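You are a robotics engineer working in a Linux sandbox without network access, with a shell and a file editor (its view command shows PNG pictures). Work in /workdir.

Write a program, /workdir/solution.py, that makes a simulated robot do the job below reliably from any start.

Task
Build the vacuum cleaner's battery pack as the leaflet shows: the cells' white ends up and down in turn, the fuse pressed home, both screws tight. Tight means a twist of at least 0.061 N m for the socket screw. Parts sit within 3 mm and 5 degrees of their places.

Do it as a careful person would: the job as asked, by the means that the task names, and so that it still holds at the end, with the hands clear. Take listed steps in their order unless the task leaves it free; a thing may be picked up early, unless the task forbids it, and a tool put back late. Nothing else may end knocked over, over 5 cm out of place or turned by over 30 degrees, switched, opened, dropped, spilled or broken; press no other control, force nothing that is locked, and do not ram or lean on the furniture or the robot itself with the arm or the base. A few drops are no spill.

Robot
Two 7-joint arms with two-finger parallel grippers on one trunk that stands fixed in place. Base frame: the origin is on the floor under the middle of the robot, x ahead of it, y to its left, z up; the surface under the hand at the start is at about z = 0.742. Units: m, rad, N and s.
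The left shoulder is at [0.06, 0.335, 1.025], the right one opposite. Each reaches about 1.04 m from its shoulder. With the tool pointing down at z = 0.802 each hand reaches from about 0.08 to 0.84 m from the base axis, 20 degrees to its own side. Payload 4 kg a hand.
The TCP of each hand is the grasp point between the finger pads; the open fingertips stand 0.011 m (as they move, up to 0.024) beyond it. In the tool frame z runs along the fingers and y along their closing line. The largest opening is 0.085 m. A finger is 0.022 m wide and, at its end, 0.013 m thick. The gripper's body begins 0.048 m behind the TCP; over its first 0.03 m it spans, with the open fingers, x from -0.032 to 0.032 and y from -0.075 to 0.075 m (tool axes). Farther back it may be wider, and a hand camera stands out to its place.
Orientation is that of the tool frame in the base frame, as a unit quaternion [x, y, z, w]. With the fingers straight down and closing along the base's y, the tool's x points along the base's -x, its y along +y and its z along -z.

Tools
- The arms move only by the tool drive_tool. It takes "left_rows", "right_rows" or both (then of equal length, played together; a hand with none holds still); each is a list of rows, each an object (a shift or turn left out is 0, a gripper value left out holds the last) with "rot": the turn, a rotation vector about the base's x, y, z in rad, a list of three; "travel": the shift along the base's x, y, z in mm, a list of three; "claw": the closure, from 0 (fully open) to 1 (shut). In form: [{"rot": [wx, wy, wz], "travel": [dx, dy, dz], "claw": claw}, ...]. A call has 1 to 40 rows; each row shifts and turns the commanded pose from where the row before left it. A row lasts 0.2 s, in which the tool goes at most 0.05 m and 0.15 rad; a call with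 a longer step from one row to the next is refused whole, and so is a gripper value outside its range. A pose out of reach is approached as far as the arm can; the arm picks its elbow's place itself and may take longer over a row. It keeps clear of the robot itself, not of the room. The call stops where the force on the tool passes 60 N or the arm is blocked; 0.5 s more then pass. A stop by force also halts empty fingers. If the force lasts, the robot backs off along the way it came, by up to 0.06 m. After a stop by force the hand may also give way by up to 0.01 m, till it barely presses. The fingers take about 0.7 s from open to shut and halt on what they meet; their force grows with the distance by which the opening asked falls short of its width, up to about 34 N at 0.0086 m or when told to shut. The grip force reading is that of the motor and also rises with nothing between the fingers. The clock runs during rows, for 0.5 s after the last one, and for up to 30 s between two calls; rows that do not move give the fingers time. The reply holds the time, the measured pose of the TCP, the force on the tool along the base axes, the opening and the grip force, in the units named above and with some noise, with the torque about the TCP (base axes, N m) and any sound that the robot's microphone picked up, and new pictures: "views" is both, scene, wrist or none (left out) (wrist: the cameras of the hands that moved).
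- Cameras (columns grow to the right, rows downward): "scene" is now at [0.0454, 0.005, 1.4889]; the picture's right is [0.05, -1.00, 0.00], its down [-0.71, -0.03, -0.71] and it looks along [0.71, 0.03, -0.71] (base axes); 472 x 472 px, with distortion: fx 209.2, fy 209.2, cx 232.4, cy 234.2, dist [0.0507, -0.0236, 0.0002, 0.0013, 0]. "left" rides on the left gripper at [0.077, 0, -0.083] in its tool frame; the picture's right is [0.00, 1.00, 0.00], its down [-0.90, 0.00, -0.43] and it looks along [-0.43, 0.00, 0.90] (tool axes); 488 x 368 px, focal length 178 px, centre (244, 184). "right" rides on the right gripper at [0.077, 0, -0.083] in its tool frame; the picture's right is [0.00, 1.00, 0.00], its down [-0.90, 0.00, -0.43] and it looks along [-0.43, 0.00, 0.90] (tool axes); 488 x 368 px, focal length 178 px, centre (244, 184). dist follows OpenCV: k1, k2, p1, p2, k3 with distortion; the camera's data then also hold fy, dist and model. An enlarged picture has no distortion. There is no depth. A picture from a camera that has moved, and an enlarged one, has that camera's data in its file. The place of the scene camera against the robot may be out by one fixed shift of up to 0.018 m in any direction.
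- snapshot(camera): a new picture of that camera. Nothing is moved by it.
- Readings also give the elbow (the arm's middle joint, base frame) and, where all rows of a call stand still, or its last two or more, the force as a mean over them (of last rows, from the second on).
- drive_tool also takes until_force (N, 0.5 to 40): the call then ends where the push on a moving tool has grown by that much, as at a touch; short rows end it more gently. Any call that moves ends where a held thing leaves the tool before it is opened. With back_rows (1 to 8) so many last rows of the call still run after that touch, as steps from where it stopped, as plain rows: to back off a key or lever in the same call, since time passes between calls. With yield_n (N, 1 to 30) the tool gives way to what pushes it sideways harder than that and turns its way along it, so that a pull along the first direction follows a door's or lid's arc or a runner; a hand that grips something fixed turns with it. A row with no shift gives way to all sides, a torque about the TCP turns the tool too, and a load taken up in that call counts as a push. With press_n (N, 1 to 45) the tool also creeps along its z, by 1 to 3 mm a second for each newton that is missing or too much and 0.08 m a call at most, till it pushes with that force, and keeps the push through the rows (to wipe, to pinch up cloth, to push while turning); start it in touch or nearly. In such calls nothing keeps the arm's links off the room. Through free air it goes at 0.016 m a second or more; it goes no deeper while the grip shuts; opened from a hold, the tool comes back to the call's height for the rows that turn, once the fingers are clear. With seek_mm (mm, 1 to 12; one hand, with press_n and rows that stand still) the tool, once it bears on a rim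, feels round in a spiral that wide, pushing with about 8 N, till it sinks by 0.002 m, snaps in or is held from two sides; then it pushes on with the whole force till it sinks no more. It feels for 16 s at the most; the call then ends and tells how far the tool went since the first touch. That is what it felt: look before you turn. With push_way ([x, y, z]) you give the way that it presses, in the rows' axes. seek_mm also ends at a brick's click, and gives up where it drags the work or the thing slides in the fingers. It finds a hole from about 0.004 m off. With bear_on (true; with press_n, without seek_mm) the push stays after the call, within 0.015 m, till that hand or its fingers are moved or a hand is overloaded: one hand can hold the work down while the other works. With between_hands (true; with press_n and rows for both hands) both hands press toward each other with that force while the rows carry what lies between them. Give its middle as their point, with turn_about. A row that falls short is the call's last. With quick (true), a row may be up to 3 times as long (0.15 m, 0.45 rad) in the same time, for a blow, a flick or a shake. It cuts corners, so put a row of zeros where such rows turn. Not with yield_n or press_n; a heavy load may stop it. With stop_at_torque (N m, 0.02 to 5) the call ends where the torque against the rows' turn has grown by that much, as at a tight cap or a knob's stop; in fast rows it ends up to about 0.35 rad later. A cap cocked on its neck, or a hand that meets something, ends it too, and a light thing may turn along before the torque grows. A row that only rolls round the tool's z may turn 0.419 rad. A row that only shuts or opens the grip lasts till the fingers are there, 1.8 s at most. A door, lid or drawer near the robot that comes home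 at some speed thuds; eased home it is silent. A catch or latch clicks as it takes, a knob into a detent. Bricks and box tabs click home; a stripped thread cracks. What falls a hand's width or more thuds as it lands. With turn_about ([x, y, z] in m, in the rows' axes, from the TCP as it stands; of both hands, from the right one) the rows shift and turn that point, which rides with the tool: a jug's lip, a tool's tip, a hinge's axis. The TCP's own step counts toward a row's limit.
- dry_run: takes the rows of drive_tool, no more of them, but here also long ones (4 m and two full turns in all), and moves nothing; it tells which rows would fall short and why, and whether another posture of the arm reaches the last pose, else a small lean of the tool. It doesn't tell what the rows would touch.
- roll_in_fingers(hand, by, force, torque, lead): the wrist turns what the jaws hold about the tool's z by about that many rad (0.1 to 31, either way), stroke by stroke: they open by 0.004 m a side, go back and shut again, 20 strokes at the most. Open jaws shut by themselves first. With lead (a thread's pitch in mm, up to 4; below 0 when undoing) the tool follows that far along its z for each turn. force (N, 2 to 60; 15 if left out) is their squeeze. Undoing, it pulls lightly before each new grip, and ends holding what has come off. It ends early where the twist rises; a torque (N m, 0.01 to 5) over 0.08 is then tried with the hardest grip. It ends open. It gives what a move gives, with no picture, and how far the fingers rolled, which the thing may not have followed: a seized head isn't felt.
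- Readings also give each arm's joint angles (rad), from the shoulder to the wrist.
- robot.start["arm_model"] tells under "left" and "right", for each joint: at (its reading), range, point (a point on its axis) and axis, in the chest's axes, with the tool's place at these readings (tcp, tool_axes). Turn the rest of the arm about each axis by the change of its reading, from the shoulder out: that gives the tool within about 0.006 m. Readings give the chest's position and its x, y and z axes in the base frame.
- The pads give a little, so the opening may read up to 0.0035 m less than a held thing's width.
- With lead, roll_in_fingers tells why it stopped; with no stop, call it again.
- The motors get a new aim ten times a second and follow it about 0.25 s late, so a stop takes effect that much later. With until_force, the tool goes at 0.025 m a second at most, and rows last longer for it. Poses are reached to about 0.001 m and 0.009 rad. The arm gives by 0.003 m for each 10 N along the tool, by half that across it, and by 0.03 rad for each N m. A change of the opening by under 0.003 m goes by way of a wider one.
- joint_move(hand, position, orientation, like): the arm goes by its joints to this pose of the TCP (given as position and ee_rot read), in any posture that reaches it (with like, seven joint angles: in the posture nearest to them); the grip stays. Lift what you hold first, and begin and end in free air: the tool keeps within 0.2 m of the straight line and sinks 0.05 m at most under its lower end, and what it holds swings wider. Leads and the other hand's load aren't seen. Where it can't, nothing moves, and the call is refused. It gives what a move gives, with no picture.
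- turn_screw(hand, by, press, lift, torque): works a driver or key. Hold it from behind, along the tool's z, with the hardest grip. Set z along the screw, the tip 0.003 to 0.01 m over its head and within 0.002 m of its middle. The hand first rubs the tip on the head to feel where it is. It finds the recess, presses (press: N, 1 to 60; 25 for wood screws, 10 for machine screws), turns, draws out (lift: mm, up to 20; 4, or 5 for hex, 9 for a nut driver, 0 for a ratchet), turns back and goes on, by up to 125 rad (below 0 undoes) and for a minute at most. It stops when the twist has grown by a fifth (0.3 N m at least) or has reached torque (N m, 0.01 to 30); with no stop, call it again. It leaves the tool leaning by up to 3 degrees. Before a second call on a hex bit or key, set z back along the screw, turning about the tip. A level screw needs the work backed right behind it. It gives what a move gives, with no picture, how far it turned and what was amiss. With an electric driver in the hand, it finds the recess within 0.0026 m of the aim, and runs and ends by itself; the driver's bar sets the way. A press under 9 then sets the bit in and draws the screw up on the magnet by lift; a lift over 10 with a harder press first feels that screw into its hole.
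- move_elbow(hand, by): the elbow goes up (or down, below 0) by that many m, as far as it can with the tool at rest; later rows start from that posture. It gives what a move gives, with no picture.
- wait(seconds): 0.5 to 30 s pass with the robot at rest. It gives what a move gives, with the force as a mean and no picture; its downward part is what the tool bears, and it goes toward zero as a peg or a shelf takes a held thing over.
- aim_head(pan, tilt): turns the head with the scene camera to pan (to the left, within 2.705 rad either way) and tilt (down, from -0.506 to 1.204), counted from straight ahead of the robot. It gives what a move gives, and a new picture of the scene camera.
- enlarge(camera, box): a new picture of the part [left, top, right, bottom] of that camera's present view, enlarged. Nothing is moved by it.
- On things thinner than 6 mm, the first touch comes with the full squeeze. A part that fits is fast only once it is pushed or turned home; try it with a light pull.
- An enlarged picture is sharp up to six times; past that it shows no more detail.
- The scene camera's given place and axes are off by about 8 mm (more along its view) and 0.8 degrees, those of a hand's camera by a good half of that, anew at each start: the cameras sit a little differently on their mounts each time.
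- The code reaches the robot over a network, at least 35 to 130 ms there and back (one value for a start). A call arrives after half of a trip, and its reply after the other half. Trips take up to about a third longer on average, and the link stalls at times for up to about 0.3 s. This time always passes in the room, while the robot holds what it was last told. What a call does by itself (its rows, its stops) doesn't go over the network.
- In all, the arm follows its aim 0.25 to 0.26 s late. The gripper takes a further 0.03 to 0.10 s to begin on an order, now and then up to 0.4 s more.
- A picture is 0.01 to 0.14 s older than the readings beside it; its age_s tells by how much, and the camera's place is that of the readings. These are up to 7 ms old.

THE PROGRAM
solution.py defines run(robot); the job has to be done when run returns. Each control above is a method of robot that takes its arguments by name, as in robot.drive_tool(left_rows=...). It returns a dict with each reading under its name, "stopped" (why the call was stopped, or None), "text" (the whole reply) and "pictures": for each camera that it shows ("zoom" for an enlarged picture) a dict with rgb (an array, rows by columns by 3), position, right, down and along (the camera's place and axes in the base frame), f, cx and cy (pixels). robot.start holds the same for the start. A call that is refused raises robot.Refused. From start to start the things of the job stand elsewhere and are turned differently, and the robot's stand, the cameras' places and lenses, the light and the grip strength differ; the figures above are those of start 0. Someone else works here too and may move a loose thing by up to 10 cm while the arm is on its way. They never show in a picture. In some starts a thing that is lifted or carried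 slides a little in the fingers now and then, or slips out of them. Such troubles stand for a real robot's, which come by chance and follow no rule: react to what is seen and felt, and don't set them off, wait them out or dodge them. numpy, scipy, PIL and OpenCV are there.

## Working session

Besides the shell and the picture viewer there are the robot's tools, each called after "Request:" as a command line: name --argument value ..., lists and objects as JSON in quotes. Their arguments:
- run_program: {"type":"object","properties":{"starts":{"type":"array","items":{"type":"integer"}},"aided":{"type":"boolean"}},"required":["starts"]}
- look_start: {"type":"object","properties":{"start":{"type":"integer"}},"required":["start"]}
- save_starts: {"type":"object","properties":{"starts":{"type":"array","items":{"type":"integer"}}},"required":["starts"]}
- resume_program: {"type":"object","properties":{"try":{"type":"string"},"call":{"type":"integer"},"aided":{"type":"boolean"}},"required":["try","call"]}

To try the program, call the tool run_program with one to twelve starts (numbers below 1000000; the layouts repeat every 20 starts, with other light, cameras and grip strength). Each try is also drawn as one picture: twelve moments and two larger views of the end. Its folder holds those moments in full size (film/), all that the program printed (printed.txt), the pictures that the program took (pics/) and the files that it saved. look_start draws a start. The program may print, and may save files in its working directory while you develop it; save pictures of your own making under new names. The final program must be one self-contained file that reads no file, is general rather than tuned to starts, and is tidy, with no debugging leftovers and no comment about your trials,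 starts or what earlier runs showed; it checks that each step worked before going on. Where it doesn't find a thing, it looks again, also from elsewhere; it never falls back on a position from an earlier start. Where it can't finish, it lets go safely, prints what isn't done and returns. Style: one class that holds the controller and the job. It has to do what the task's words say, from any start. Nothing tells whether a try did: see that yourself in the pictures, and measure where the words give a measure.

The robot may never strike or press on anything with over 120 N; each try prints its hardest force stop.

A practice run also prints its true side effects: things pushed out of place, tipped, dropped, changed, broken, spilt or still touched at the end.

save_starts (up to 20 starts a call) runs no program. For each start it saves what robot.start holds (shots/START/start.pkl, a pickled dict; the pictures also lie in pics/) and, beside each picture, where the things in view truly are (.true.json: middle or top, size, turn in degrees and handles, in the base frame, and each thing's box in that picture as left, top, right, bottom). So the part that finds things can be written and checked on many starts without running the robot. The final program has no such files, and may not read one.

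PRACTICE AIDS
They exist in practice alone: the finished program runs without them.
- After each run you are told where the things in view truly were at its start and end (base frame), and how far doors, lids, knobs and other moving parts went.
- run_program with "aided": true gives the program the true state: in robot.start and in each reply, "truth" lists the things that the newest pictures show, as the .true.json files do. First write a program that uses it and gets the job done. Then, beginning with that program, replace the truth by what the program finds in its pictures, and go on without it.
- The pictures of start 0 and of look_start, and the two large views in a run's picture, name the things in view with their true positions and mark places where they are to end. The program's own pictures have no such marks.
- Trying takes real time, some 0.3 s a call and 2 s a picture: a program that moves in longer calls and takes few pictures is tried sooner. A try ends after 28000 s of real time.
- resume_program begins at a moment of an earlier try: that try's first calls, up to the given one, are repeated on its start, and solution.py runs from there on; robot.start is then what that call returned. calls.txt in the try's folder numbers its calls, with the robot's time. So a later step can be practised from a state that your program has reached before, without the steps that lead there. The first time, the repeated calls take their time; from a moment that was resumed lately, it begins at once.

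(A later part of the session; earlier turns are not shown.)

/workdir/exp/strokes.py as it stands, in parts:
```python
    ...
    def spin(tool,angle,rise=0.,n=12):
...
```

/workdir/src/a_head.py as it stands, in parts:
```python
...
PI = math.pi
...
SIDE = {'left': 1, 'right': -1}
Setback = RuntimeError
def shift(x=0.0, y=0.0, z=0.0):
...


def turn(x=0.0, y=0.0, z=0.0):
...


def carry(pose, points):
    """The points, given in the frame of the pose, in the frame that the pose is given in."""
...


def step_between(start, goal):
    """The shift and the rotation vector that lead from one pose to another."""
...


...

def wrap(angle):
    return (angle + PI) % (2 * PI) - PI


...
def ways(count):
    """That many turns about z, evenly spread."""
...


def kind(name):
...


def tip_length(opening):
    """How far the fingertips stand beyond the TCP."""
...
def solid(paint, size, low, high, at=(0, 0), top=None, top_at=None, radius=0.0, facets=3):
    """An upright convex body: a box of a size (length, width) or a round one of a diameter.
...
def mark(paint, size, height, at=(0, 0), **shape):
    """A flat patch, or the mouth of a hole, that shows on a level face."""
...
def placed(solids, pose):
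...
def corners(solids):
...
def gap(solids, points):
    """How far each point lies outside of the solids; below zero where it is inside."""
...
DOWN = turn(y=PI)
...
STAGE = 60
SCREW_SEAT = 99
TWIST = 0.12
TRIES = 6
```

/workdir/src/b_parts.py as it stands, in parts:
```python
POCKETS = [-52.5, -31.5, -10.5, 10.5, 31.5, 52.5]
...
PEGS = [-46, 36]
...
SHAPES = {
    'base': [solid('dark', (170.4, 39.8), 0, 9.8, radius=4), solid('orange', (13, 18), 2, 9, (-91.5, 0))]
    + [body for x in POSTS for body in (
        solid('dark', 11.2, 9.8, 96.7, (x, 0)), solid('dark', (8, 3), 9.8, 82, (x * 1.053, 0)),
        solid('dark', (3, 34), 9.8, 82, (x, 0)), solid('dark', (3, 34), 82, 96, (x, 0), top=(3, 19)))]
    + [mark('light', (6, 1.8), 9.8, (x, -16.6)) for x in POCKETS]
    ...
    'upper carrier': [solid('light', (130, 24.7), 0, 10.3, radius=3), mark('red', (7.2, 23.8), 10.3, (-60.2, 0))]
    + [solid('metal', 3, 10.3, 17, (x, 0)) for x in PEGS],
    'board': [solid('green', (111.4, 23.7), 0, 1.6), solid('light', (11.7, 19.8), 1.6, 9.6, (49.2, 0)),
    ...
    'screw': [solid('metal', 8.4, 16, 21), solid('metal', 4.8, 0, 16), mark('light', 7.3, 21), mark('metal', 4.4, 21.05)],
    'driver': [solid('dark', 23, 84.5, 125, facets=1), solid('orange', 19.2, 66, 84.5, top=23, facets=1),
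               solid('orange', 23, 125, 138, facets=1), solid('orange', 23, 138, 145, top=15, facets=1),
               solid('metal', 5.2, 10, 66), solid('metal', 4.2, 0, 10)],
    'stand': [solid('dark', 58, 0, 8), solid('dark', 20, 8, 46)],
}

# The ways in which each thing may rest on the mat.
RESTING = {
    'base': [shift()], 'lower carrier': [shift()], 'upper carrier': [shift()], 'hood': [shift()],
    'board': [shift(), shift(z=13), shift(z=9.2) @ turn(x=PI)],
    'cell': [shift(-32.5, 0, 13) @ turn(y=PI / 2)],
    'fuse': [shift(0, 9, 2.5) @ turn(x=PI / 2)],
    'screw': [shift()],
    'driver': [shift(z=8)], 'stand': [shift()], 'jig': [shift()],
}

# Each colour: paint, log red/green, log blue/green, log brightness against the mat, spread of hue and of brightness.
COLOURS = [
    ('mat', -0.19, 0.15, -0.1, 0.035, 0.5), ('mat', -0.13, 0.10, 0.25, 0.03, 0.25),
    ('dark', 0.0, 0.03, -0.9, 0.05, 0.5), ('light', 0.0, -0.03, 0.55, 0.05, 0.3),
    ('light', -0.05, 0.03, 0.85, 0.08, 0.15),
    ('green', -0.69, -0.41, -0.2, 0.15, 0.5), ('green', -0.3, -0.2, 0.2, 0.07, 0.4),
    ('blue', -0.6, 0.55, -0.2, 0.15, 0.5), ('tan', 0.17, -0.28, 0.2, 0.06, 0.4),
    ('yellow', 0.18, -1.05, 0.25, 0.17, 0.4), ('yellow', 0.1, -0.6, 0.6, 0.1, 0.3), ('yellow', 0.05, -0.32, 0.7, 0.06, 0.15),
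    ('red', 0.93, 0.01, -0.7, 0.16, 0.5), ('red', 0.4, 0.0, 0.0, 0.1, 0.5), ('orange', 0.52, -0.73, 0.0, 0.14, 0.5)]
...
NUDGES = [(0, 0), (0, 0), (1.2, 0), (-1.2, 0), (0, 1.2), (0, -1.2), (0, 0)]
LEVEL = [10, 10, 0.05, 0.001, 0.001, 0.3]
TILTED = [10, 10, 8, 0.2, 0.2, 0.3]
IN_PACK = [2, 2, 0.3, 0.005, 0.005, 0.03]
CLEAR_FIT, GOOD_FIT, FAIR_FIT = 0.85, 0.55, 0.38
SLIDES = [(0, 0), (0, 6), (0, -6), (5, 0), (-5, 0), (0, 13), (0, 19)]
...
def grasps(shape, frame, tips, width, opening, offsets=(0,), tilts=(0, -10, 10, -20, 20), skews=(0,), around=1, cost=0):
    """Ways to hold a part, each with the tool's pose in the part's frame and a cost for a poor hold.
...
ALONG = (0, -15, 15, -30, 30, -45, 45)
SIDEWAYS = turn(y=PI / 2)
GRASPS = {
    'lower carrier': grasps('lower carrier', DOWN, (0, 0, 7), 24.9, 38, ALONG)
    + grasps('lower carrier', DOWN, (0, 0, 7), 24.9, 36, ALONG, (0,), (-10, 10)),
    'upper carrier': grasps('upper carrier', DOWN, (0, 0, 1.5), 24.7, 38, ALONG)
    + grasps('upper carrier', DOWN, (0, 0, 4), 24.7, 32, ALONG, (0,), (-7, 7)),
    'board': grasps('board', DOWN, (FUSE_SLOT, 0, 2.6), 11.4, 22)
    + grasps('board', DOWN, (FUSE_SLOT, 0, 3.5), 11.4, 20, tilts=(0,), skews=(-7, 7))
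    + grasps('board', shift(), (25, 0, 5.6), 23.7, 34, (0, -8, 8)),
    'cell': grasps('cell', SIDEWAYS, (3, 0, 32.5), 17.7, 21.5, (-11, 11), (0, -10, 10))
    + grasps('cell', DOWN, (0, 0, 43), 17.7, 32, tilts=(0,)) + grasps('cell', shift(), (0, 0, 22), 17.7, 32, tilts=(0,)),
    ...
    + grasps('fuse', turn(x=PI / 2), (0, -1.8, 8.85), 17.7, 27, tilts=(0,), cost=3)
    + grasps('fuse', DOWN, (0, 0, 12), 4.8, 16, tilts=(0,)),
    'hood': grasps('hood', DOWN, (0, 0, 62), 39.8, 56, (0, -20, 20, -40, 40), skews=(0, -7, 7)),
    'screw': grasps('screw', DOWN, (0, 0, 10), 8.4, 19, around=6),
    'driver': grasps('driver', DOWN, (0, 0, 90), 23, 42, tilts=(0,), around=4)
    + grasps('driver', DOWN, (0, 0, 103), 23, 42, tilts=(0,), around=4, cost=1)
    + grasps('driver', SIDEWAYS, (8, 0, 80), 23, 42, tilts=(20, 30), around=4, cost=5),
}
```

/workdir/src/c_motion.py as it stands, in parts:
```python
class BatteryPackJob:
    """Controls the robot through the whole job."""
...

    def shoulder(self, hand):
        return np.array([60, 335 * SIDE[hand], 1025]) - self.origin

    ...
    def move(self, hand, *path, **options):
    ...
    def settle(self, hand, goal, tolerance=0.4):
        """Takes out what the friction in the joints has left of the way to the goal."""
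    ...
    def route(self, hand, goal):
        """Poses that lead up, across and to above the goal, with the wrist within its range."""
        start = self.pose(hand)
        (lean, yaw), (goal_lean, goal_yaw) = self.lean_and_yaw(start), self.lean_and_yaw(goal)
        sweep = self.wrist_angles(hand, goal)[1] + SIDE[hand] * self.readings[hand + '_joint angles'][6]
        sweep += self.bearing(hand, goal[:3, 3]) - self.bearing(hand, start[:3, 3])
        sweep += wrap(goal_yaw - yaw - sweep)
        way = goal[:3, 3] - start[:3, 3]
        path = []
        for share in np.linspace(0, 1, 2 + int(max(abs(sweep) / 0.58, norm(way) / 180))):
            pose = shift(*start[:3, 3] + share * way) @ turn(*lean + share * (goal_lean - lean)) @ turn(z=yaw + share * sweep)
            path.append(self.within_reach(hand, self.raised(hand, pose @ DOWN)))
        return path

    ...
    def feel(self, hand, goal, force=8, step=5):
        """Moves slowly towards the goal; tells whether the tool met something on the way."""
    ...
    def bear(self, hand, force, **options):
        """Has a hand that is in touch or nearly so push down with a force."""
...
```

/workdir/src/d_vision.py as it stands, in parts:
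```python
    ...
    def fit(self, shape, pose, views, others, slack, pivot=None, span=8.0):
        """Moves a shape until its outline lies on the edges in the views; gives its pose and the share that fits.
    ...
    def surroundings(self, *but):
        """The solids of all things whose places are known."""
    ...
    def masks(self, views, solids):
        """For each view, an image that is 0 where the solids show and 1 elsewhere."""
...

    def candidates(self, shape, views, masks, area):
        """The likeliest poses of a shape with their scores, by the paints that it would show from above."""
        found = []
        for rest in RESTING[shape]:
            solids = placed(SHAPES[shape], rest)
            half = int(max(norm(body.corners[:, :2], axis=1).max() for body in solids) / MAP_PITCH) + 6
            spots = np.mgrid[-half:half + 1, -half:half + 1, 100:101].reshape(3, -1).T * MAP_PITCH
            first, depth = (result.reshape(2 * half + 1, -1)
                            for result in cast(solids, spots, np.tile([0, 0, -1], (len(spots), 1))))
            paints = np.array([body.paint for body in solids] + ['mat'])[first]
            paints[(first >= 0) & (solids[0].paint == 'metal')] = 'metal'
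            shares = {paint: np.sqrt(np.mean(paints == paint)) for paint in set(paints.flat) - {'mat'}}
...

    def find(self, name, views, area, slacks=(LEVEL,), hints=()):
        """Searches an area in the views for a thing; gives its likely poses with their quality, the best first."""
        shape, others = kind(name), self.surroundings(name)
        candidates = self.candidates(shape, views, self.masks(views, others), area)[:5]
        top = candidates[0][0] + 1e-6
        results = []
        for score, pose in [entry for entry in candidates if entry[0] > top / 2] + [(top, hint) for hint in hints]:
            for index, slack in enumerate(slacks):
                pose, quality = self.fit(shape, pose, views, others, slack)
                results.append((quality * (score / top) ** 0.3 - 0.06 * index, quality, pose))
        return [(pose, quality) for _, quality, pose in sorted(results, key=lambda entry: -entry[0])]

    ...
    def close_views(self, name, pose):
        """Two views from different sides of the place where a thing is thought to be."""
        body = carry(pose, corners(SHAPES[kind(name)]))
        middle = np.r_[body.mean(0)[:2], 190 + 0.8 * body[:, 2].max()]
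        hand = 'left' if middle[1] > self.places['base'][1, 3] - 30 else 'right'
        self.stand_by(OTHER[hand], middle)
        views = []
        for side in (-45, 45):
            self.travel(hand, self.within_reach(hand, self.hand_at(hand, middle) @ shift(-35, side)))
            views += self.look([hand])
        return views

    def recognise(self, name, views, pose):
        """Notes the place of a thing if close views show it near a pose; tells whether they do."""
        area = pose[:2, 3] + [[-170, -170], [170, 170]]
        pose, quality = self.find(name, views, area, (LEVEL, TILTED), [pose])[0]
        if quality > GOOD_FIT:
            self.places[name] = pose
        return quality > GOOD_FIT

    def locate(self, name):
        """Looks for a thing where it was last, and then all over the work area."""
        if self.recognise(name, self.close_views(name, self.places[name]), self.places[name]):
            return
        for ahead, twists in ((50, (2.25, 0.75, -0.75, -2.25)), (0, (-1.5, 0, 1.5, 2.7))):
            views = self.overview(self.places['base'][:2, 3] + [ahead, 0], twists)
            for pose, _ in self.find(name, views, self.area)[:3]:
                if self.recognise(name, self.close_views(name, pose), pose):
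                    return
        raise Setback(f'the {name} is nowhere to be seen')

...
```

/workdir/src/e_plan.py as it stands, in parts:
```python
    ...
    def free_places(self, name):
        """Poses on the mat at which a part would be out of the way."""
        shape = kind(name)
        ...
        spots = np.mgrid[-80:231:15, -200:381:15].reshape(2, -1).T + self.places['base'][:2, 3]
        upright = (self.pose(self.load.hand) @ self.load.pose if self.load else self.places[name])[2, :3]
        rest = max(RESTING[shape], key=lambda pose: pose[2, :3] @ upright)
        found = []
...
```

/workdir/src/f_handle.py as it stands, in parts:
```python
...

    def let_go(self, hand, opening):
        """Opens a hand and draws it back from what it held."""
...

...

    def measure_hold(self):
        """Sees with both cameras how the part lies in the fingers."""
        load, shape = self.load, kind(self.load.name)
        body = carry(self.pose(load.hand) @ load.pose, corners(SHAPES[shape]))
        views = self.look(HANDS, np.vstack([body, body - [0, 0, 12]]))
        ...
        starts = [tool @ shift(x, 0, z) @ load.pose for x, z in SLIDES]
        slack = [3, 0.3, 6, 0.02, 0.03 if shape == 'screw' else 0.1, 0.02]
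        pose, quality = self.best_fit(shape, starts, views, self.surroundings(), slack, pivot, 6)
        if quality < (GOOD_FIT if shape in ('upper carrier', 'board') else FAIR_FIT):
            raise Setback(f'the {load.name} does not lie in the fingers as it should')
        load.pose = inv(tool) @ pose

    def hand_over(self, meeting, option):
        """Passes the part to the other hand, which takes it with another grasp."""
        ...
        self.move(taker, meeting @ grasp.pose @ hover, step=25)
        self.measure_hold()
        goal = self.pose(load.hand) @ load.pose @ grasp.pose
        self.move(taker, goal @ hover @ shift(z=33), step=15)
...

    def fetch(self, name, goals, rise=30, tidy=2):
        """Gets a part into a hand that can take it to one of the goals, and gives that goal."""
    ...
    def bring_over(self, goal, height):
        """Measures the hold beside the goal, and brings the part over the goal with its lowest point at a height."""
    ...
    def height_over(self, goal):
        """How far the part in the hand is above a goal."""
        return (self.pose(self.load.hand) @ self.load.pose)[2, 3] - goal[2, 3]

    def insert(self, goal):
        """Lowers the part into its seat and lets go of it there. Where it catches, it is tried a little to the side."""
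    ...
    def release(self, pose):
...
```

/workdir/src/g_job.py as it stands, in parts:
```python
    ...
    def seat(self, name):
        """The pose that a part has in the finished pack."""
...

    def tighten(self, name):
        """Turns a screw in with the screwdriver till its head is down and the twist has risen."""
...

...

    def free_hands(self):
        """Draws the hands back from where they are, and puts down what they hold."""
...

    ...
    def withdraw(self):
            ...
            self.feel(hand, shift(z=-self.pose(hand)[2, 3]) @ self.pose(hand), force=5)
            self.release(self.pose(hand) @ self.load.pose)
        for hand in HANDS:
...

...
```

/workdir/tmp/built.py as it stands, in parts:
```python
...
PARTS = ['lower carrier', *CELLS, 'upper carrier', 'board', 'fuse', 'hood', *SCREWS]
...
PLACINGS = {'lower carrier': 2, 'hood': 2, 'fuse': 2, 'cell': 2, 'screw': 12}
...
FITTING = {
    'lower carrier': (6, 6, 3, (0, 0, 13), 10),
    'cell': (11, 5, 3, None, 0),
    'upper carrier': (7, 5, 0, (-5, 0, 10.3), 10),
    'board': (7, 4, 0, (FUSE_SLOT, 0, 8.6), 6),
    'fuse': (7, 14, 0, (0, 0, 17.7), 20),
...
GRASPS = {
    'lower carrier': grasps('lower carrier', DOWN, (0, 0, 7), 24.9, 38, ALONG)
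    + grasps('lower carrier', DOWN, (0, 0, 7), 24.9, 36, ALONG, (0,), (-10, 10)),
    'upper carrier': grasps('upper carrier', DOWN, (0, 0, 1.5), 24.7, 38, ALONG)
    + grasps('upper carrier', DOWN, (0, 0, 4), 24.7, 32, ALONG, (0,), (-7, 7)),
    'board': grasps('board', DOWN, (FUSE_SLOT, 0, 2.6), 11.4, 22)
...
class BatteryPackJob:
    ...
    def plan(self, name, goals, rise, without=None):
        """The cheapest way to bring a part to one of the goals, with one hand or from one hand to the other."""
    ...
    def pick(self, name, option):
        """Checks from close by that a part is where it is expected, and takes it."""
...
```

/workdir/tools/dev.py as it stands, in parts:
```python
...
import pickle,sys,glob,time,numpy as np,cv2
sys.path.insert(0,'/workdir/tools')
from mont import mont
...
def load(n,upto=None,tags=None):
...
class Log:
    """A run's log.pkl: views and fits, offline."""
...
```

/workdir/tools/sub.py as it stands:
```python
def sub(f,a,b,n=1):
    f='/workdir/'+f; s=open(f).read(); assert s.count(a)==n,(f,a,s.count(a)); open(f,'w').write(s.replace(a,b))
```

View /workdir/tmp/a.png

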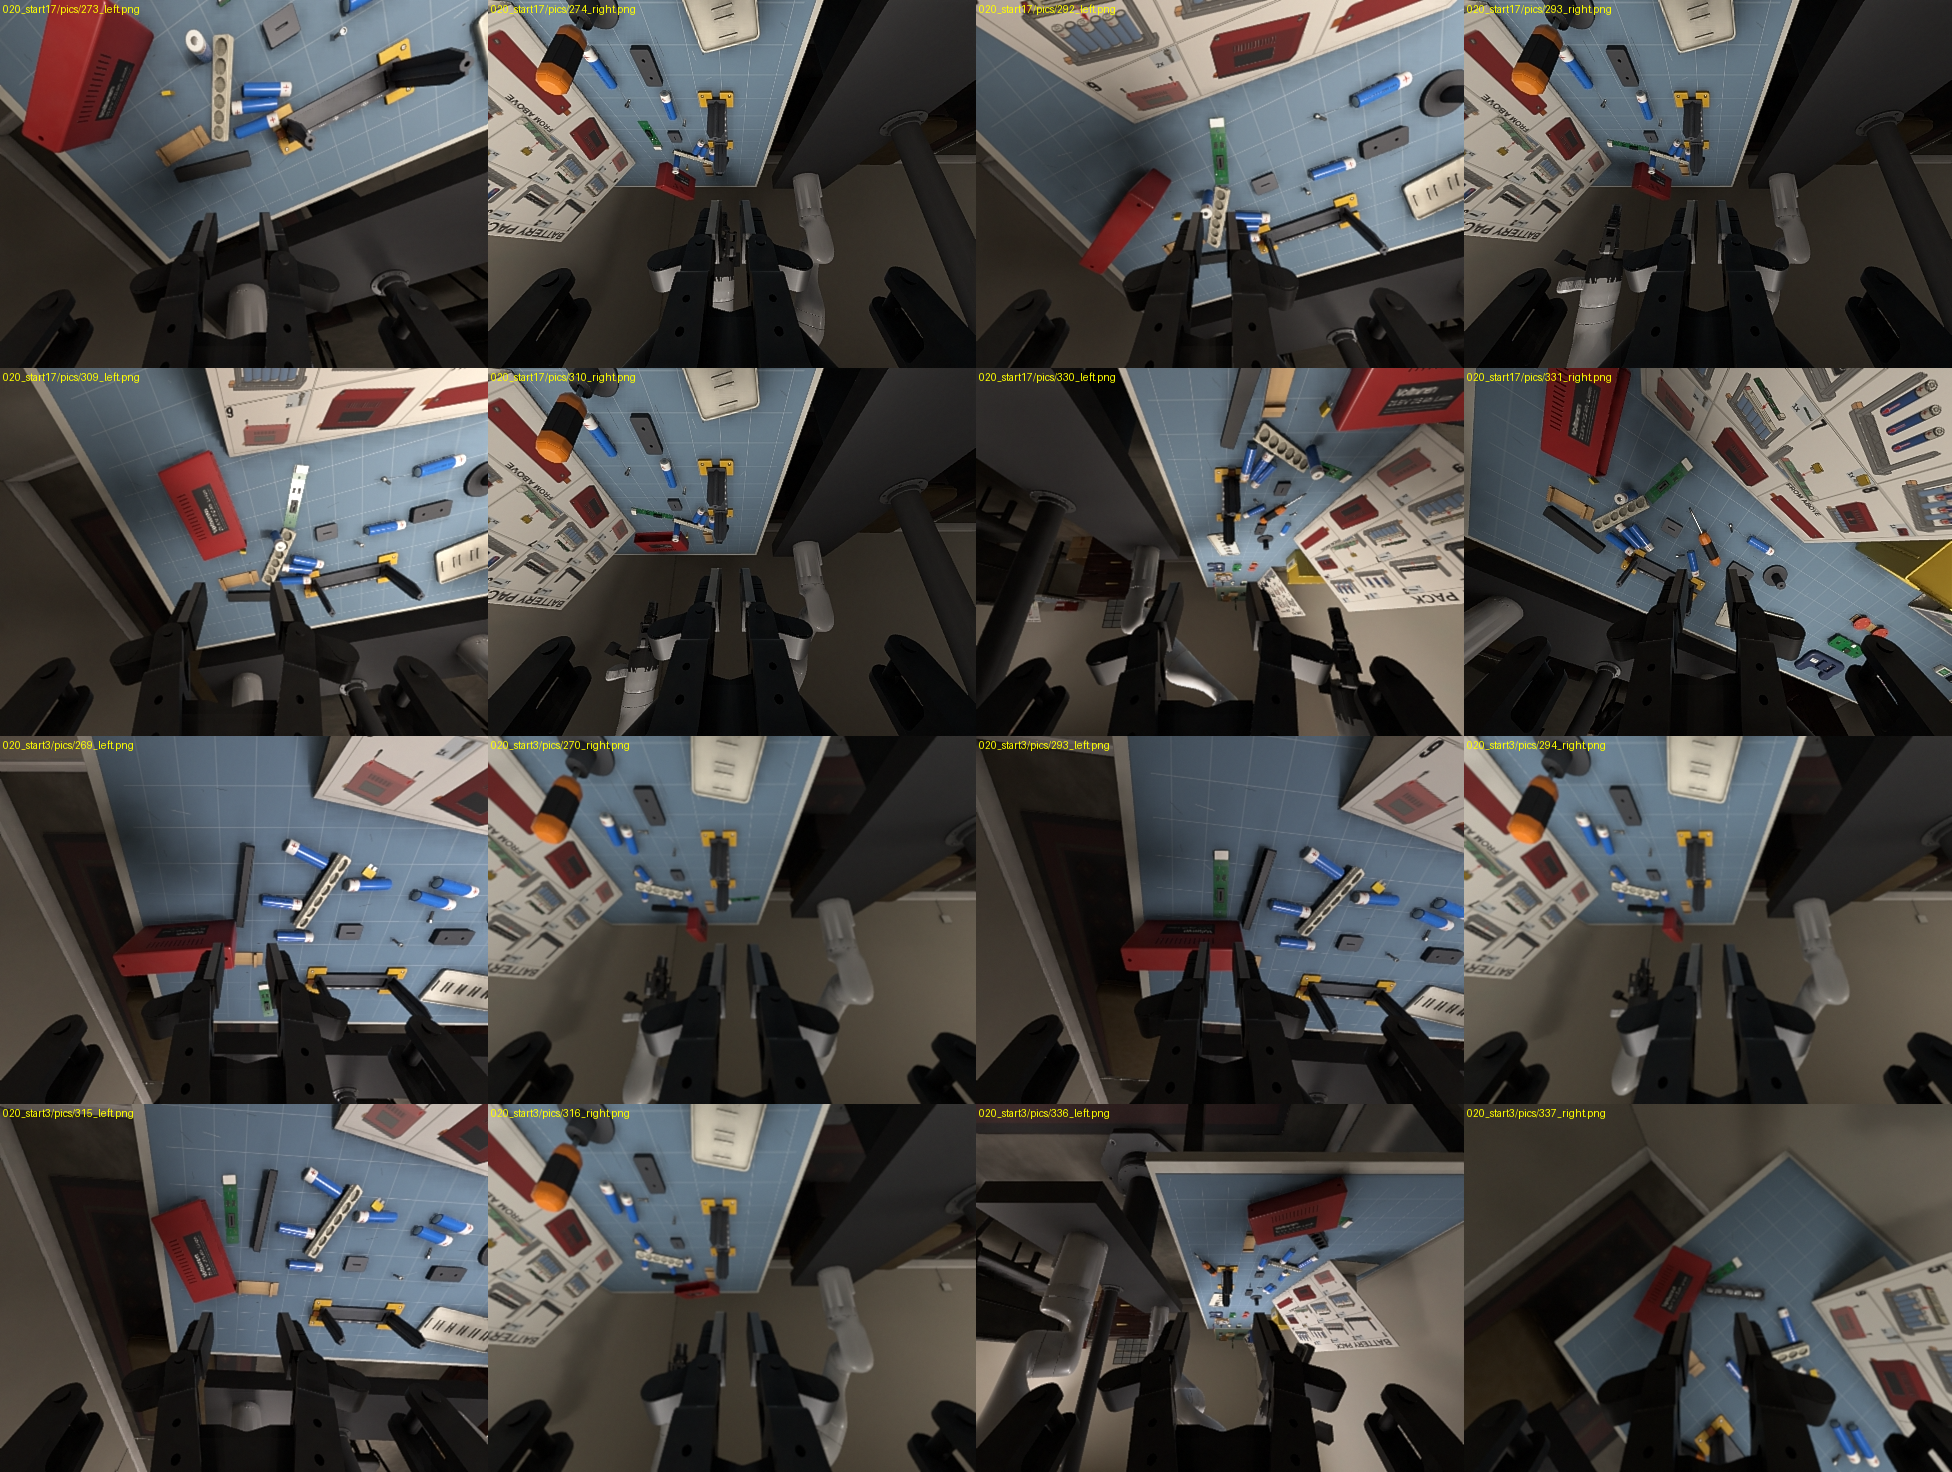

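```bash
cd /workdir; cp -r src /tmp/src_v3
cat > tmp/ed.py <<'E'
import sys; sys.path.insert(0,'/workdir/tools')
from sub import sub
b='src/b_parts.py'
sub(b,"""    'driver': [solid('dark', 23, 84.5, 125, facets=1), solid('orange', 19.2, 66, 84.5, top=23, facets=1),
               solid('orange', 23, 125, 138, facets=1), solid('orange', 23, 138, 145, top=15, facets=1),
               solid('metal', 5.2, 10, 66), solid('metal', 4.2, 0, 10)],
""","""    'driver': [solid('dark', 23, 84, 125.6, facets=1), solid('orange', 18.1, 62.5, 74, top=23.2, facets=1),
               solid('orange', 23.1, 74, 84, facets=1), solid('orange', 23.1, 125.6, 138.3, facets=1),
               solid('orange', 23.1, 138.3, 145, top=14, facets=1), solid('metal', 4.7, 11, 62.5), solid('dark', 3.5, 0, 11)],
""")
sub(b,"""    + [solid('metal', 3, 10.3, 17, (x, 0)) for x in PEGS],""","""    + [solid('metal', 3, 10.3, 17, (x, 0)) for x in PEGS] + [mark('metal', 19, 0, (x, 0)) for x in POCKETS],""")
sub(b,"""# The ways in which each thing may rest on the mat.
""",'''

def lying(shape, **rotation):
    """The pose of a shape that is turned over and rests on the mat."""
    body = carry(turn(**rotation), corners(SHAPES[shape]))
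    return shift(*-(body.min(0) + body.max(0))[:2] / 2, -body[:, 2].min()) @ turn(**rotation)


# The ways in which each thing usually rests, and with them those in which it may land after a fall.
'''[1:])
sub(b,"""    'driver': [shift(z=8)], 'stand': [shift()], 'jig': [shift()],
}
""","""    'driver': [shift(z=8)], 'stand': [shift()], 'jig': [shift()],
}
ON_PEGS = 0.497
FALLEN = {
    'lower carrier': [{'x': PI}, {'x': PI / 2}], 'hood': [{'x': PI}, {'x': PI / 2}],
    'upper carrier': [{'x': side * angle} for side in (-1, 1) for angle in (PI - ON_PEGS, PI / 2)],
    'cell': [{'y': PI / 2}, {}, {'x': PI}], 'fuse': [{'y': PI / 2}], 'screw': [{'y': 1.44}, {'x': PI}],
    'driver': [{'y': PI / 2}],
}
ANY_WAY = {shape: poses + [lying(shape, **rotation) for rotation in FALLEN.get(shape, [])] for shape, poses in RESTING.items()}
""")
sub(b,"""    + grasps('lower carrier', DOWN, (0, 0, 7), 24.9, 36, ALONG, (0,), (-10, 10)),
""","""    + grasps('lower carrier', DOWN, (0, 0, 7), 24.9, 36, ALONG, (0,), (-10, 10))
    + grasps('lower carrier', shift(), (0, 0, 10), 24.9, 38, **NEAR_ENDS)
    + grasps('lower carrier', turn(x=PI / 2), (0, -3, 6.5), 13, 26, **NEAR_ENDS),
""")
sub(b,"""    + grasps('upper carrier', DOWN, (0, 0, 4), 24.7, 32, ALONG, (0,), (-7, 7)),
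""","""    + grasps('upper carrier', DOWN, (0, 0, 4), 24.7, 32, ALONG, (0,), (-7, 7))
    + [grasp for side in (-1, 1)
       for grasp in grasps('upper carrier', turn(x=side * ON_PEGS), (0, -3.3 * side, 11.3), 26.4, 39, **NEAR_ENDS)
       + grasps('upper carrier', turn(x=side * PI / 2), (0, -3 * side, 5.15), 10.3, 24, (-22, 55), (0, -20, 20))],
""")
sub(b,"""    + grasps('fuse', DOWN, (0, 0, 12), 4.8, 16, tilts=(0,)),
""","""    + grasps('fuse', DOWN, (0, 0, 12), 4.8, 16, tilts=(0,)) + grasps('fuse', SIDEWAYS, (1, 0, -1), 4.8, 16, tilts=(0,)),
""")
sub(b,"""skews=(0, -7, 7)),
    'screw': grasps('screw', DOWN, (0, 0, 10), 8.4, 19, around=6),
""","""skews=(0, -7, 7))
    + grasps('hood', shift(), (0, 0, 27), 39.8, 56, (0, -40, 40), (0, -20, 20))
    + [grasp for x in (-84, 84) for angle, y, z in ((0.52, -4.5, 15), (0.73, -6.5, 11.5), (0.94, -8, 8))
       for grasp in grasps('hood', turn(x=angle) @ turn(z=PI / 2), (x, y, z), 2, 16, tilts=(0,))],
    'screw': grasps('screw', DOWN, (0, 0, 10), 8.4, 19, around=6)
    + grasps('screw', turn(y=0.13) @ SIDEWAYS, (1.4, 0, -3.5), 4.8, 15, tilts=(0,))
    + grasps('screw', shift(), (0, 0, 7), 4.8, 15, tilts=(0,), around=3),
""")
sub(b,"tilts=(20, 30), around=4","tilts=(0, 20, 30), around=4")
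sub(b,"SIDEWAYS = turn","NEAR_ENDS = {'offsets': (-42, 42), 'tilts': (0, -20, 20)}\nSIDEWAYS = turn")
sub(b,"IN_PACK =","IN_HOLE = [1, 1, 1, 0.005, 0.005, 0.01]\nIN_PACK =")

d='src/d_vision.py'
sub(d,"def candidates(self, shape, views, masks, area):","def candidates(self, shape, views, masks, area, rests=RESTING):")
sub(d,"for rest in RESTING[shape]:","for rest in rests[shape]:")
sub(d,"slacks=(LEVEL,), hints=()):","rests=RESTING, slacks=(LEVEL,), hints=()):")
sub(d,"self.masks(views, others), area)[:5]","self.masks(views, others), area, rests)[:5]")
sub(d,"[(top, hint) for hint in hints]","[(1.2 * top, hint) for hint in hints]")
sub(d,"""        area = pose[:2, 3] + [[-170, -170], [170, 170]]
        pose, quality = self.find(name, views, area, (LEVEL, TILTED), [pose])[0]
        if quality > GOOD_FIT:
            self.places[name] = pose
        return quality > GOOD_FIT
""","""        area = pose[:2, 3] + [[-170, -170], [170, 170]]
        for rests, hints in ((RESTING, [pose]), (ANY_WAY, [])):
            found, quality = self.find(name, views, area, rests, (LEVEL, TILTED), hints)[0]
            if quality > GOOD_FIT:
                self.places[name] = found
                return True
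        return False
""")
sub(d,"self.find(name, views, self.area)[:3]","self.find(name, views, self.area, ANY_WAY)[:3]")
sub(d,"190 + 0.8 * body[:, 2].max()]","(240 if self.load else 190) + 0.8 * body[:, 2].max()]")

e='src/e_plan.py'
sub(e,"upright = (self.pose(self.load.hand) @ self.load.pose if self.load else self.places[name])[2, :3]","upright = (self.load.option.pose if self.load else self.places[name])[2, :3]")
sub(e,"max(RESTING[shape], key","max(ANY_WAY[shape], key")

f='src/f_handle.py'
sub(f,'''    def let_go(''','''    def carried(self):
        """The pose of the load."""
        return self.pose(self.load.hand) @ self.load.pose

    def let_go(''')
sub(f,'''    def measure_hold(self):
        """Sees with both cameras how the part lies in the fingers."""''','''    def measure_hold(self, least=FAIR_FIT):
        """Sees with both cameras how the part lies in the fingers, and gives these views."""''')
sub(f,"carry(self.pose(load.hand) @ load.pose, corners","carry(self.carried(), corners")
sub(f,"0.03 if shape == 'screw' else 0.1, 0.02]","0.03 if shape == 'screw' else 0.1, 0.2 if shape == 'driver' else 0.02]")
sub(f,"if quality < (GOOD_FIT if shape in ('upper carrier', 'board') else FAIR_FIT):","if quality < least:")
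sub(f,"        load.pose = inv(tool) @ pose\n","        load.pose = inv(tool) @ pose\n        return views\n")
sub(f,"goal = self.pose(load.hand) @ load.pose @ grasp.pose","goal = self.carried() @ grasp.pose")
sub(f,"""        self.measure_hold()
        self.move(load.hand, self.within""","""        self.measure_hold(GOOD_FIT if load.name in ('upper carrier', 'board') else FAIR_FIT)
        self.move(load.hand, self.within""")
sub(f,"(self.pose(self.load.hand) @ self.load.pose)[2, 3]","self.carried()[2, 3]")

c='src/c_motion.py'
sub(c,'''    def shoulder(''','''    def roll(self, hand):
        """How far the last joint is turned from the middle of its range, anticlockwise as seen from behind."""
        return -SIDE[hand] * self.readings[hand + '_joint angles'][6]

    def shoulder(''')
sub(c,"[1] + SIDE[hand] * self.readings[hand + '_joint angles'][6]","[1] - self.roll(hand)")

g='src/g_job.py'
s=open('/workdir/'+g).read(); i=s.index('    def tighten('); k=s.index('    def free_hands(')
s=s[:i]+'''    def spin(self, angle, **options):
        """Turns the screwdriver anticlockwise about its shaft; tells whether it was stopped on the way."""
        tool, axis = self.pose(self.load.hand), shift(*self.carried()[:2, 3])
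        steps = np.linspace(0, angle, 2 + int(abs(angle) / 0.44))[1:]
        return bool(self.move(self.load.hand, *[axis @ turn(z=step) @ inv(axis) @ tool for step in steps], **options))

    def stroke(self, angle):
        """Bears on the screw and turns it clockwise; tells whether the twist has risen."""
        return self.spin(-angle, press_n=SCREW_PRESS, push_way=[0, 0, -1], stop_at_torque=TWIST)

    def aim(self, name, nudge, height):
        """Looks at the bit and a screw, and holds the screwdriver upright at a height over the middle of its head."""
        views = self.measure_hold()
        driver = self.carried()
        others = self.surroundings(name) + placed(SHAPES['driver'], driver)
        screw, quality = self.fit('screw', self.places[name], views, others, IN_HOLE, span=2)
        if quality > FAIR_FIT:
            self.places[name] = screw
        goal = shift(*self.places[name][:2, 3] + nudge, height) @ turn(z=math.atan2(driver[1, 0], driver[0, 0]))
        self.settle(self.load.hand, goal @ inv(self.load.pose), 0.3)

    def draw_out(self, height):
        """Takes the strain off the bit, so that it does not bind in the recess, and lifts it to a height."""
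        hand = self.load.hand
        self.feel(hand, shift(z=-3) @ self.pose(hand), force=2)
        self.spin(0.05)
        self.settle(hand, shift(z=height - self.carried()[2, 3]) @ self.pose(hand))

    def tighten(self, name):
        """Turns a screw in, stroke by stroke, till its head is down, the twist rises twice and the bit has come free."""
        height = HOOD_TOP + 14
        over_head = shift(*self.places[name][:2, 3], height)
        self.bring_over(self.fetch('driver', [over_head @ way for way in ways(8)], 3), height + 12)
        hand = self.load.hand
        for nudge in [(0, 0)] * 8 + NUDGES:
            self.spin(2.9 - self.roll(hand), quick=True)
            self.aim(name, nudge, height)
            self.bear(hand, SCREW_PRESS)
            if self.carried()[2, 3] < HOOD_TOP + 0.7:
                raise Setback(f'the bit does not meet the {name}')
            tight = self.stroke(5 * PI / 3) and self.roll(hand) > -1.9 and self.stroke(0.55)
            height = self.carried()[2, 3] + 4.5
            self.draw_out(height)
            if tight and height < HOOD_TOP + 9 and not self.spin(-0.5, stop_at_torque=TWIST):
                self.move(hand, shift(z=20) @ self.pose(hand), step=10)
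                return
        raise Setback(f'the {name} does not get tight')

    def stow(self, name):
        """Puts the screwdriver back into its stand, turned as it was."""
        if self.load or norm(step_between(self.places[name], self.places['stand'])[0]) > 15:
            self.locate('stand')
            home = self.places['stand'] @ RESTING[name][0]
            home[:3, :3] = self.first_places.get(name, home)[:3, :3]
            self.insert(self.fetch(name, [home], 45))

'''+s[k:]
s=s.replace("self.release(self.pose(hand) @ self.load.pose)","self.release(self.carried())")
open('/workdir/'+g,'w').write(s)
sub('src/a_head.py',"SCREW_SEAT = 99\nTWIST = 0.12","HOOD_TOP = 99\nSCREW_PRESS = 8\nTWIST = 0.11")
E
python tmp/ed.py && cat > tmp/u10.py <<'E'
import sys; sys.path.insert(0,'/workdir/tools')
from dev import *
import dev
data=pickle.load(open('/workdir/tmp/drv.pkl','rb'))
_s=dev.sample
dev.sample=lambda i,p:_s(i.astype(np.float32) if i.dtype==np.float16 else i,p)
j=BatteryPackJob(SimpleNamespace(start={}))
for d in data:
    f=d['f']; j.mounts=d['mounts']; T=f['pivot']; 
    R=[j.fit('driver',T@shift(x,0,z)@inv(T)@f['pose'],d['V'],d['O'],[3,.3,6,.02,.1,.2],T,6) for x,z in SLIDES]
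    P,q=max(R,key=lambda r:r[1]); t=[x for x in f['truth'] if x['name']=='hex screwdriver'][0]
    print(d['run'],d['k'],'tip moved',(P-f['result'])[:3,3]@T[:3,:3],'tilt',round(np.degrees(np.arccos(P[2,2])),1),t['tilt'],[(round(float(r[1]),2),round(float(norm((r[0]-P)[:3,3])),1)) for r in R])
E
timeout 500 python tmp/u10.py
```

```text
021_start11 143 tip moved [-0.48 -0.06 -0.19] tilt 1.4 1 [(0.73, 0.0), (0.73, 0.0), (0.73, 0.0), (0.73, 0.0), (0.73, 0.0), (0.36, 1.7), (0.2, 17.7)]
021_start11 150 tip moved [-0.49 -0.17 -0.08] tilt 0.5 1 [(0.76, 0.0), (0.76, 0.0), (0.76, 0.0), (0.76, 0.0), (0.76, 0.0), (0.76, 0.0), (0.23, 12.9)]
021_start11 157 tip moved [-0.56 -0.17 -0.11] tilt 0.3 0 [(0.75, 0.0), (0.75, 0.0), (0.75, 0.0), (0.75, 0.0), (0.75, 0.0), (0.75, 0.0), (0.21, 15.2)]
021_start3 104 tip moved [-0.9  -0.27 -0.42] tilt 3.4 3 [(0.71, 0.1), (0.72, 0.0), (0.71, 0.0), (0.71, 0.5), (0.71, 0.2), (0.67, 0.2), (0.19, 19.1)]
021_start3 111 tip moved [-1.03 -0.52 -0.36] tilt 1.8 2 [(0.72, 0.1), (0.72, 0.1), (0.72, 0.1), (0.72, 0.0), (0.71, 0.1), (0.7, 0.1), (0.16, 16.4)]
021_start3 118 tip moved [-1.05 -0.41 -0.34] tilt 2.5 3 [(0.7, 0.1), (0.7, 0.1), (0.7, 0.1), (0.71, 0.0), (0.67, 0.2), (0.69, 0.1), (0.17, 17.0)]
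021_start6 137 tip moved [-2.41 -0.07 -0.22] tilt 4.7 5 [(0.79, 0.1), (0.79, 0.1), (0.79, 0.0), (0.79, 0.0), (0.79, 0.0), (0.57, 1.6), (0.24, 18.5)]
021_start6 144 tip moved [-2.31 -0.12 -0.2 ] tilt 1.8 2 [(0.79, 0.0), (0.79, 0.0), (0.8, 0.0), (0.79, 0.0), (0.79, 0.0), (0.37, 3.6), (0.16, 21.0)]
021_start6 151 tip moved [-2.43 -0.11 -0.18] tilt 1.2 1 [(0.79, 0.0), (0.79, 0.0), (0.78, 0.0), (0.78, 0.0), (0.79, 0.0), (0.38, 3.4), (0.17, 21.1)]
021_start9 122 tip moved [ 0.39 -0.04 -1.56] tilt 35.9 36 [(0.83, 0.0), (0.83, 0.0), (0.83, 0.0), (0.83, 0.0), (0.83, 0.0), (0.29, 9.9), (0.28, 12.0)]
021_start9 129 tip moved [-1.69 -0.07 -0.33] tilt 1.3 1 [(0.81, 0.0), (0.82, 0.0), (0.81, 0.0), (0.81, 0.0), (0.82, 0.0), (0.28, 11.1), (0.24, 20.2)]
021_start9 136 tip moved [-1.81 -0.1  -0.34] tilt 0.7 1 [(0.82, 0.0), (0.82, 0.0), (0.82, 0.0), (0.82, 0.0), (0.82, 0.0), (0.27, 12.8), (0.24, 18.5)]
022_start11 28 tip moved [-0.21  0.09 -0.04] tilt 1.6 1 [(0.76, 0.0), (0.76, 0.0), (0.76, 0.0), (0.76, 0.0), (0.76, 0.0), (0.76, 0.0), (0.22, 13.8)]
022_start11 35 tip moved [ 0.08  0.17 -0.01] tilt 0.3 0 [(0.87, 0.0), (0.86, 0.0), (0.86, 0.0), (0.86, 0.0), (0.86, 0.0), (0.28, 10.2), (0.2, 17.1)]
022_start3 28 tip moved [-0.85 -0.28 -0.53] tilt 2.9 3 [(0.73, 0.0), (0.73, 0.0), (0.73, 0.0), (0.72, 0.1), (0.73, 0.0), (0.24, 6.6), (0.17, 19.6)]
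022_start3 35 tip moved [-2.46  0.11 -0.17] tilt 0.2 0 [(0.85, 0.0), (0.85, 0.0), (0.85, 0.0), (0.85, 0.0), (0.85, 0.0), (0.37, 7.5), (0.24, 19.9)]
022_start6 28 tip moved [-2.1  -0.29 -0.25] tilt 6.1 6 [(0.77, 0.0), (0.77, 0.0), (0.77, 0.0), (0.76, 0.0), (0.77, 0.0), (0.37, 3.5), (0.17, 19.7)]
022_start6 35 tip moved [-2.34 -0.14 -0.32] tilt 0.8 1 [(0.82, 0.0), (0.82, 0.0), (0.82, 0.0), (0.82, 0.0), (0.82, 0.0), (0.32, 5.9), (0.21, 19.1)]
022_start8 24 tip moved [-2.29  0.33 -0.42] tilt 2.0 2 [(0.83, 0.0), (0.83, 0.0), (0.83, 0.0), (0.83, 0.0), (0.83, 0.0), (0.83, 0.0), (0.28, 10.3)]
022_start8 31 tip moved [-2.23  0.17 -0.19] tilt 1.0 1 [(0.9, 0.0), (0.9, 0.0), (0.45, 5.1), (0.9, 0.0), (0.9, 0.0), (0.9, 0.0), (0.39, 6.6)]
```

```bash
cd /workdir; cat > tmp/ed.py <<'E'
import sys; sys.path.insert(0,'/workdir/tools')
from sub import sub
sub('src/a_head.py','''def wrap(angle):''','''def heading(pose):
    """The turn about z that points the same way as a pose."""
    return turn(z=math.atan2(pose[1, 0], pose[0, 0]))


def wrap(angle):''')
g='src/g_job.py'
sub(g,"@ turn(z=math.atan2(driver[1, 0], driver[0, 0]))","@ heading(driver)")
sub(g,"""            home = self.places['stand'] @ RESTING[name][0]
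            home[:3, :3] = self.first_places.get(name, home)[:3, :3]
""","""            home = shift(*self.places['stand'][:2, 3]) @ heading(self.first_places[name]) @ RESTING[name][0]
""")
E
python tmp/ed.py; cat > tmp/u11.py <<'E'
import sys; sys.path.insert(0,'/workdir/tools')
from dev import *
g=Log('021_start11'); j=g.j; full=dict(j.places); rng=np.random.default_rng(0)
# hood walls against the pinch
walls=[solid('red',(170,2),0,89,(0,y)) for y in(-18.9,18.9)]
for k,G in enumerate(GRASPS['hood']):
    if G.width==2 and k%2==0:
        pts=carry(G.pose,np.vstack([np.mgrid[-11:12,0:1,-37:1].reshape(3,-1).T+[0,s*8,tip_length(2)] for s in(-1,1)])); T=ANY_WAY['hood'][2]@G.pose
        print('pinch',k,'cost',round(G.cost,1),'wall gap',gap(walls,pts).min().round(1),'lowest',carry(T,G.points)[:,2].min().round(1),'tool z',T[:3,2])
for name in ['lower carrier','upper carrier','cell 1','fuse','hood','screw 1','driver']:
    sh=kind(name); idx=PARTS.index(name) if name in PARTS else 99
    j.done={('install',n) for n in PARTS[:idx]}
    for r,rest in enumerate(ANY_WAY[sh]):
        if r<len(RESTING[sh]): continue
        out=[]; t=time.time()
        for yaw in range(0,360,45):
            j.places={n:p for n,p in full.items() if n in('base','jig','stand','driver') or n in PARTS[:idx]}
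            j.clutter=np.where(j.clutter>9,j.clutter,0)
            j.places[name]=shift(*full['base'][:2,3]+[110,120])@turn(z=np.radians(yaw))@rest
            goals=[shift(*full['screw 1'][:2,3],113)@w for w in ways(8)] if sh=='driver' else [j.seat(name)@w for w in ways(PLACINGS.get(sh,1))]
            p=j.plan(name,goals,3 if sh=='driver' else max(30,FITTING[sh][0]+5))
            out.append(f'{p.cost:.0f}'+(f':{p.pick.hand[0]}{p.pick.index}>{p.put.hand[0]}{p.put.index}' if p.cost<1e9 else ''))
        print(name,FALLEN[sh][r-len(RESTING[sh])],' '.join(out),f'{(time.time()-t)/8:.1f}s',flush=True)
E
timeout 550 python tmp/u11.py
```

```text
pinch 168 cost 0.3 wall gap 0.9 lowest 5.8 tool z [ 0.   -0.87 -0.5 ]
pinch 170 cost 0.3 wall gap -0.2 lowest 5.2 tool z [ 0.   -0.75 -0.67]
pinch 172 cost 0.3 wall gap -0.8 lowest 5.4 tool z [ 0.   -0.59 -0.81]
pinch 174 cost 0.3 wall gap 0.9 lowest 5.8 tool z [ 0.   -0.87 -0.5 ]
pinch 176 cost 0.3 wall gap -0.2 lowest 5.2 tool z [ 0.   -0.75 -0.67]
pinch 178 cost 0.3 wall gap -0.8 lowest 5.4 tool z [ 0.   -0.59 -0.81]
lower carrier {'x': 3.141592653589793} 33:l98>r3 33:l98>r3 33:l98>r3 34:l99>r4 33:l105>r4 33:l105>r4 33:l105>r4 34:l104>r3 1.4s
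lower carrier {'x': 1.5707963267948966} 32:l116>r21 32:l116>r21 32:l116>r21 34:l116>r21 33:l111>r5 32:l111>r5 32:l111>r5 32:l116>r21 1.3s
upper carrier {'x': -2.6445926535897932} 50:l104>r26 49:l104>r26 49:l104>r26 49:l105>r48 49:l105>r48 49:l105>r48 49:l105>r48 51:l104>r26 0.6s
upper carrier {'x': -1.5707963267948966} 49:l116>r26 48:l116>r26 48:l116>r26 48:l117>r48 50:l117>r48 48:l117>r48 48:l117>r48 50:l116>r26 0.8s
upper carrier {'x': 2.6445926535897932} 50:l128>r49 50:l128>r49 50:l128>r49 51:l129>r49 50:l129>r49 49:l129>r49 49:l129>r49 50:l128>r49 0.7s
upper carrier {'x': 1.5707963267948966} 48:l140>r49 48:l140>r49 48:l140>r49 49:l141>r49 50:l141>r49 48:l141>r49 47:l141>r49 48:l140>r49 0.8s
cell 1 {'y': 1.5707963267948966} 32:l7>r13 32:l7>r13 33:l7>r13 32:l6>r13 31:l6>r13 31:l6>r13 31:l6>r13 32:l7>r13 0.3s
cell 1 {} 3:l13>l13 2:l13>l13 2:l13>l13 4:l13>l13 3:l12>l12 2:l12>l12 2:l12>l12 4:l12>l12 0.1s
cell 1 {'x': 3.141592653589793} 36:l14>r12 35:l15>r13 35:l15>r13 36:l15>r13 36:l15>r13 35:l14>r12 35:l14>r12 36:l14>r12 0.2s
fuse {'y': 1.5707963267948966} 34:l61>r59 34:l61>r59 34:l61>r59 34:l60>r59 33:l60>r59 33:l60>r59 33:l60>r59 34:l61>r59 0.3s
hood {'x': 3.141592653589793} 28:l175>r0 29:l150>r7 29:l150>r7 29:l174>r6 29:l151>r12 29:r175>l1 28:r175>l1 28:l175>r0 1.7s
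hood {'x': 1.5707963267948966} 29:l179>r0 28:l179>r0 34:r179>l1 32:l172>r6 30:r173>l1 28:r179>l1 29:l173>r0 28:l179>r0 1.1s
screw 1 {'y': 1.44} 38:l61>r5 38:l61>r5 38:l61>r5 38:l60>r5 37:l60>r5 36:l60>r5 37:l60>r5 38:l61>r5 3.9s
screw 1 {'x': 3.141592653589793} 38:l67>r3 38:l67>r13 38:l62>r33 38:l64>r43 38:l66>r4 38:l66>r14 38:l63>r34 38:l65>r44 7.3s
driver {'y': 1.5707963267948966} 35:l17>r14 35:l17>r14 35:l17>r14 34:l16>r14 34:l16>r14 33:l16>r14 33:l16>r14 34:l17>r14 1.0s
```

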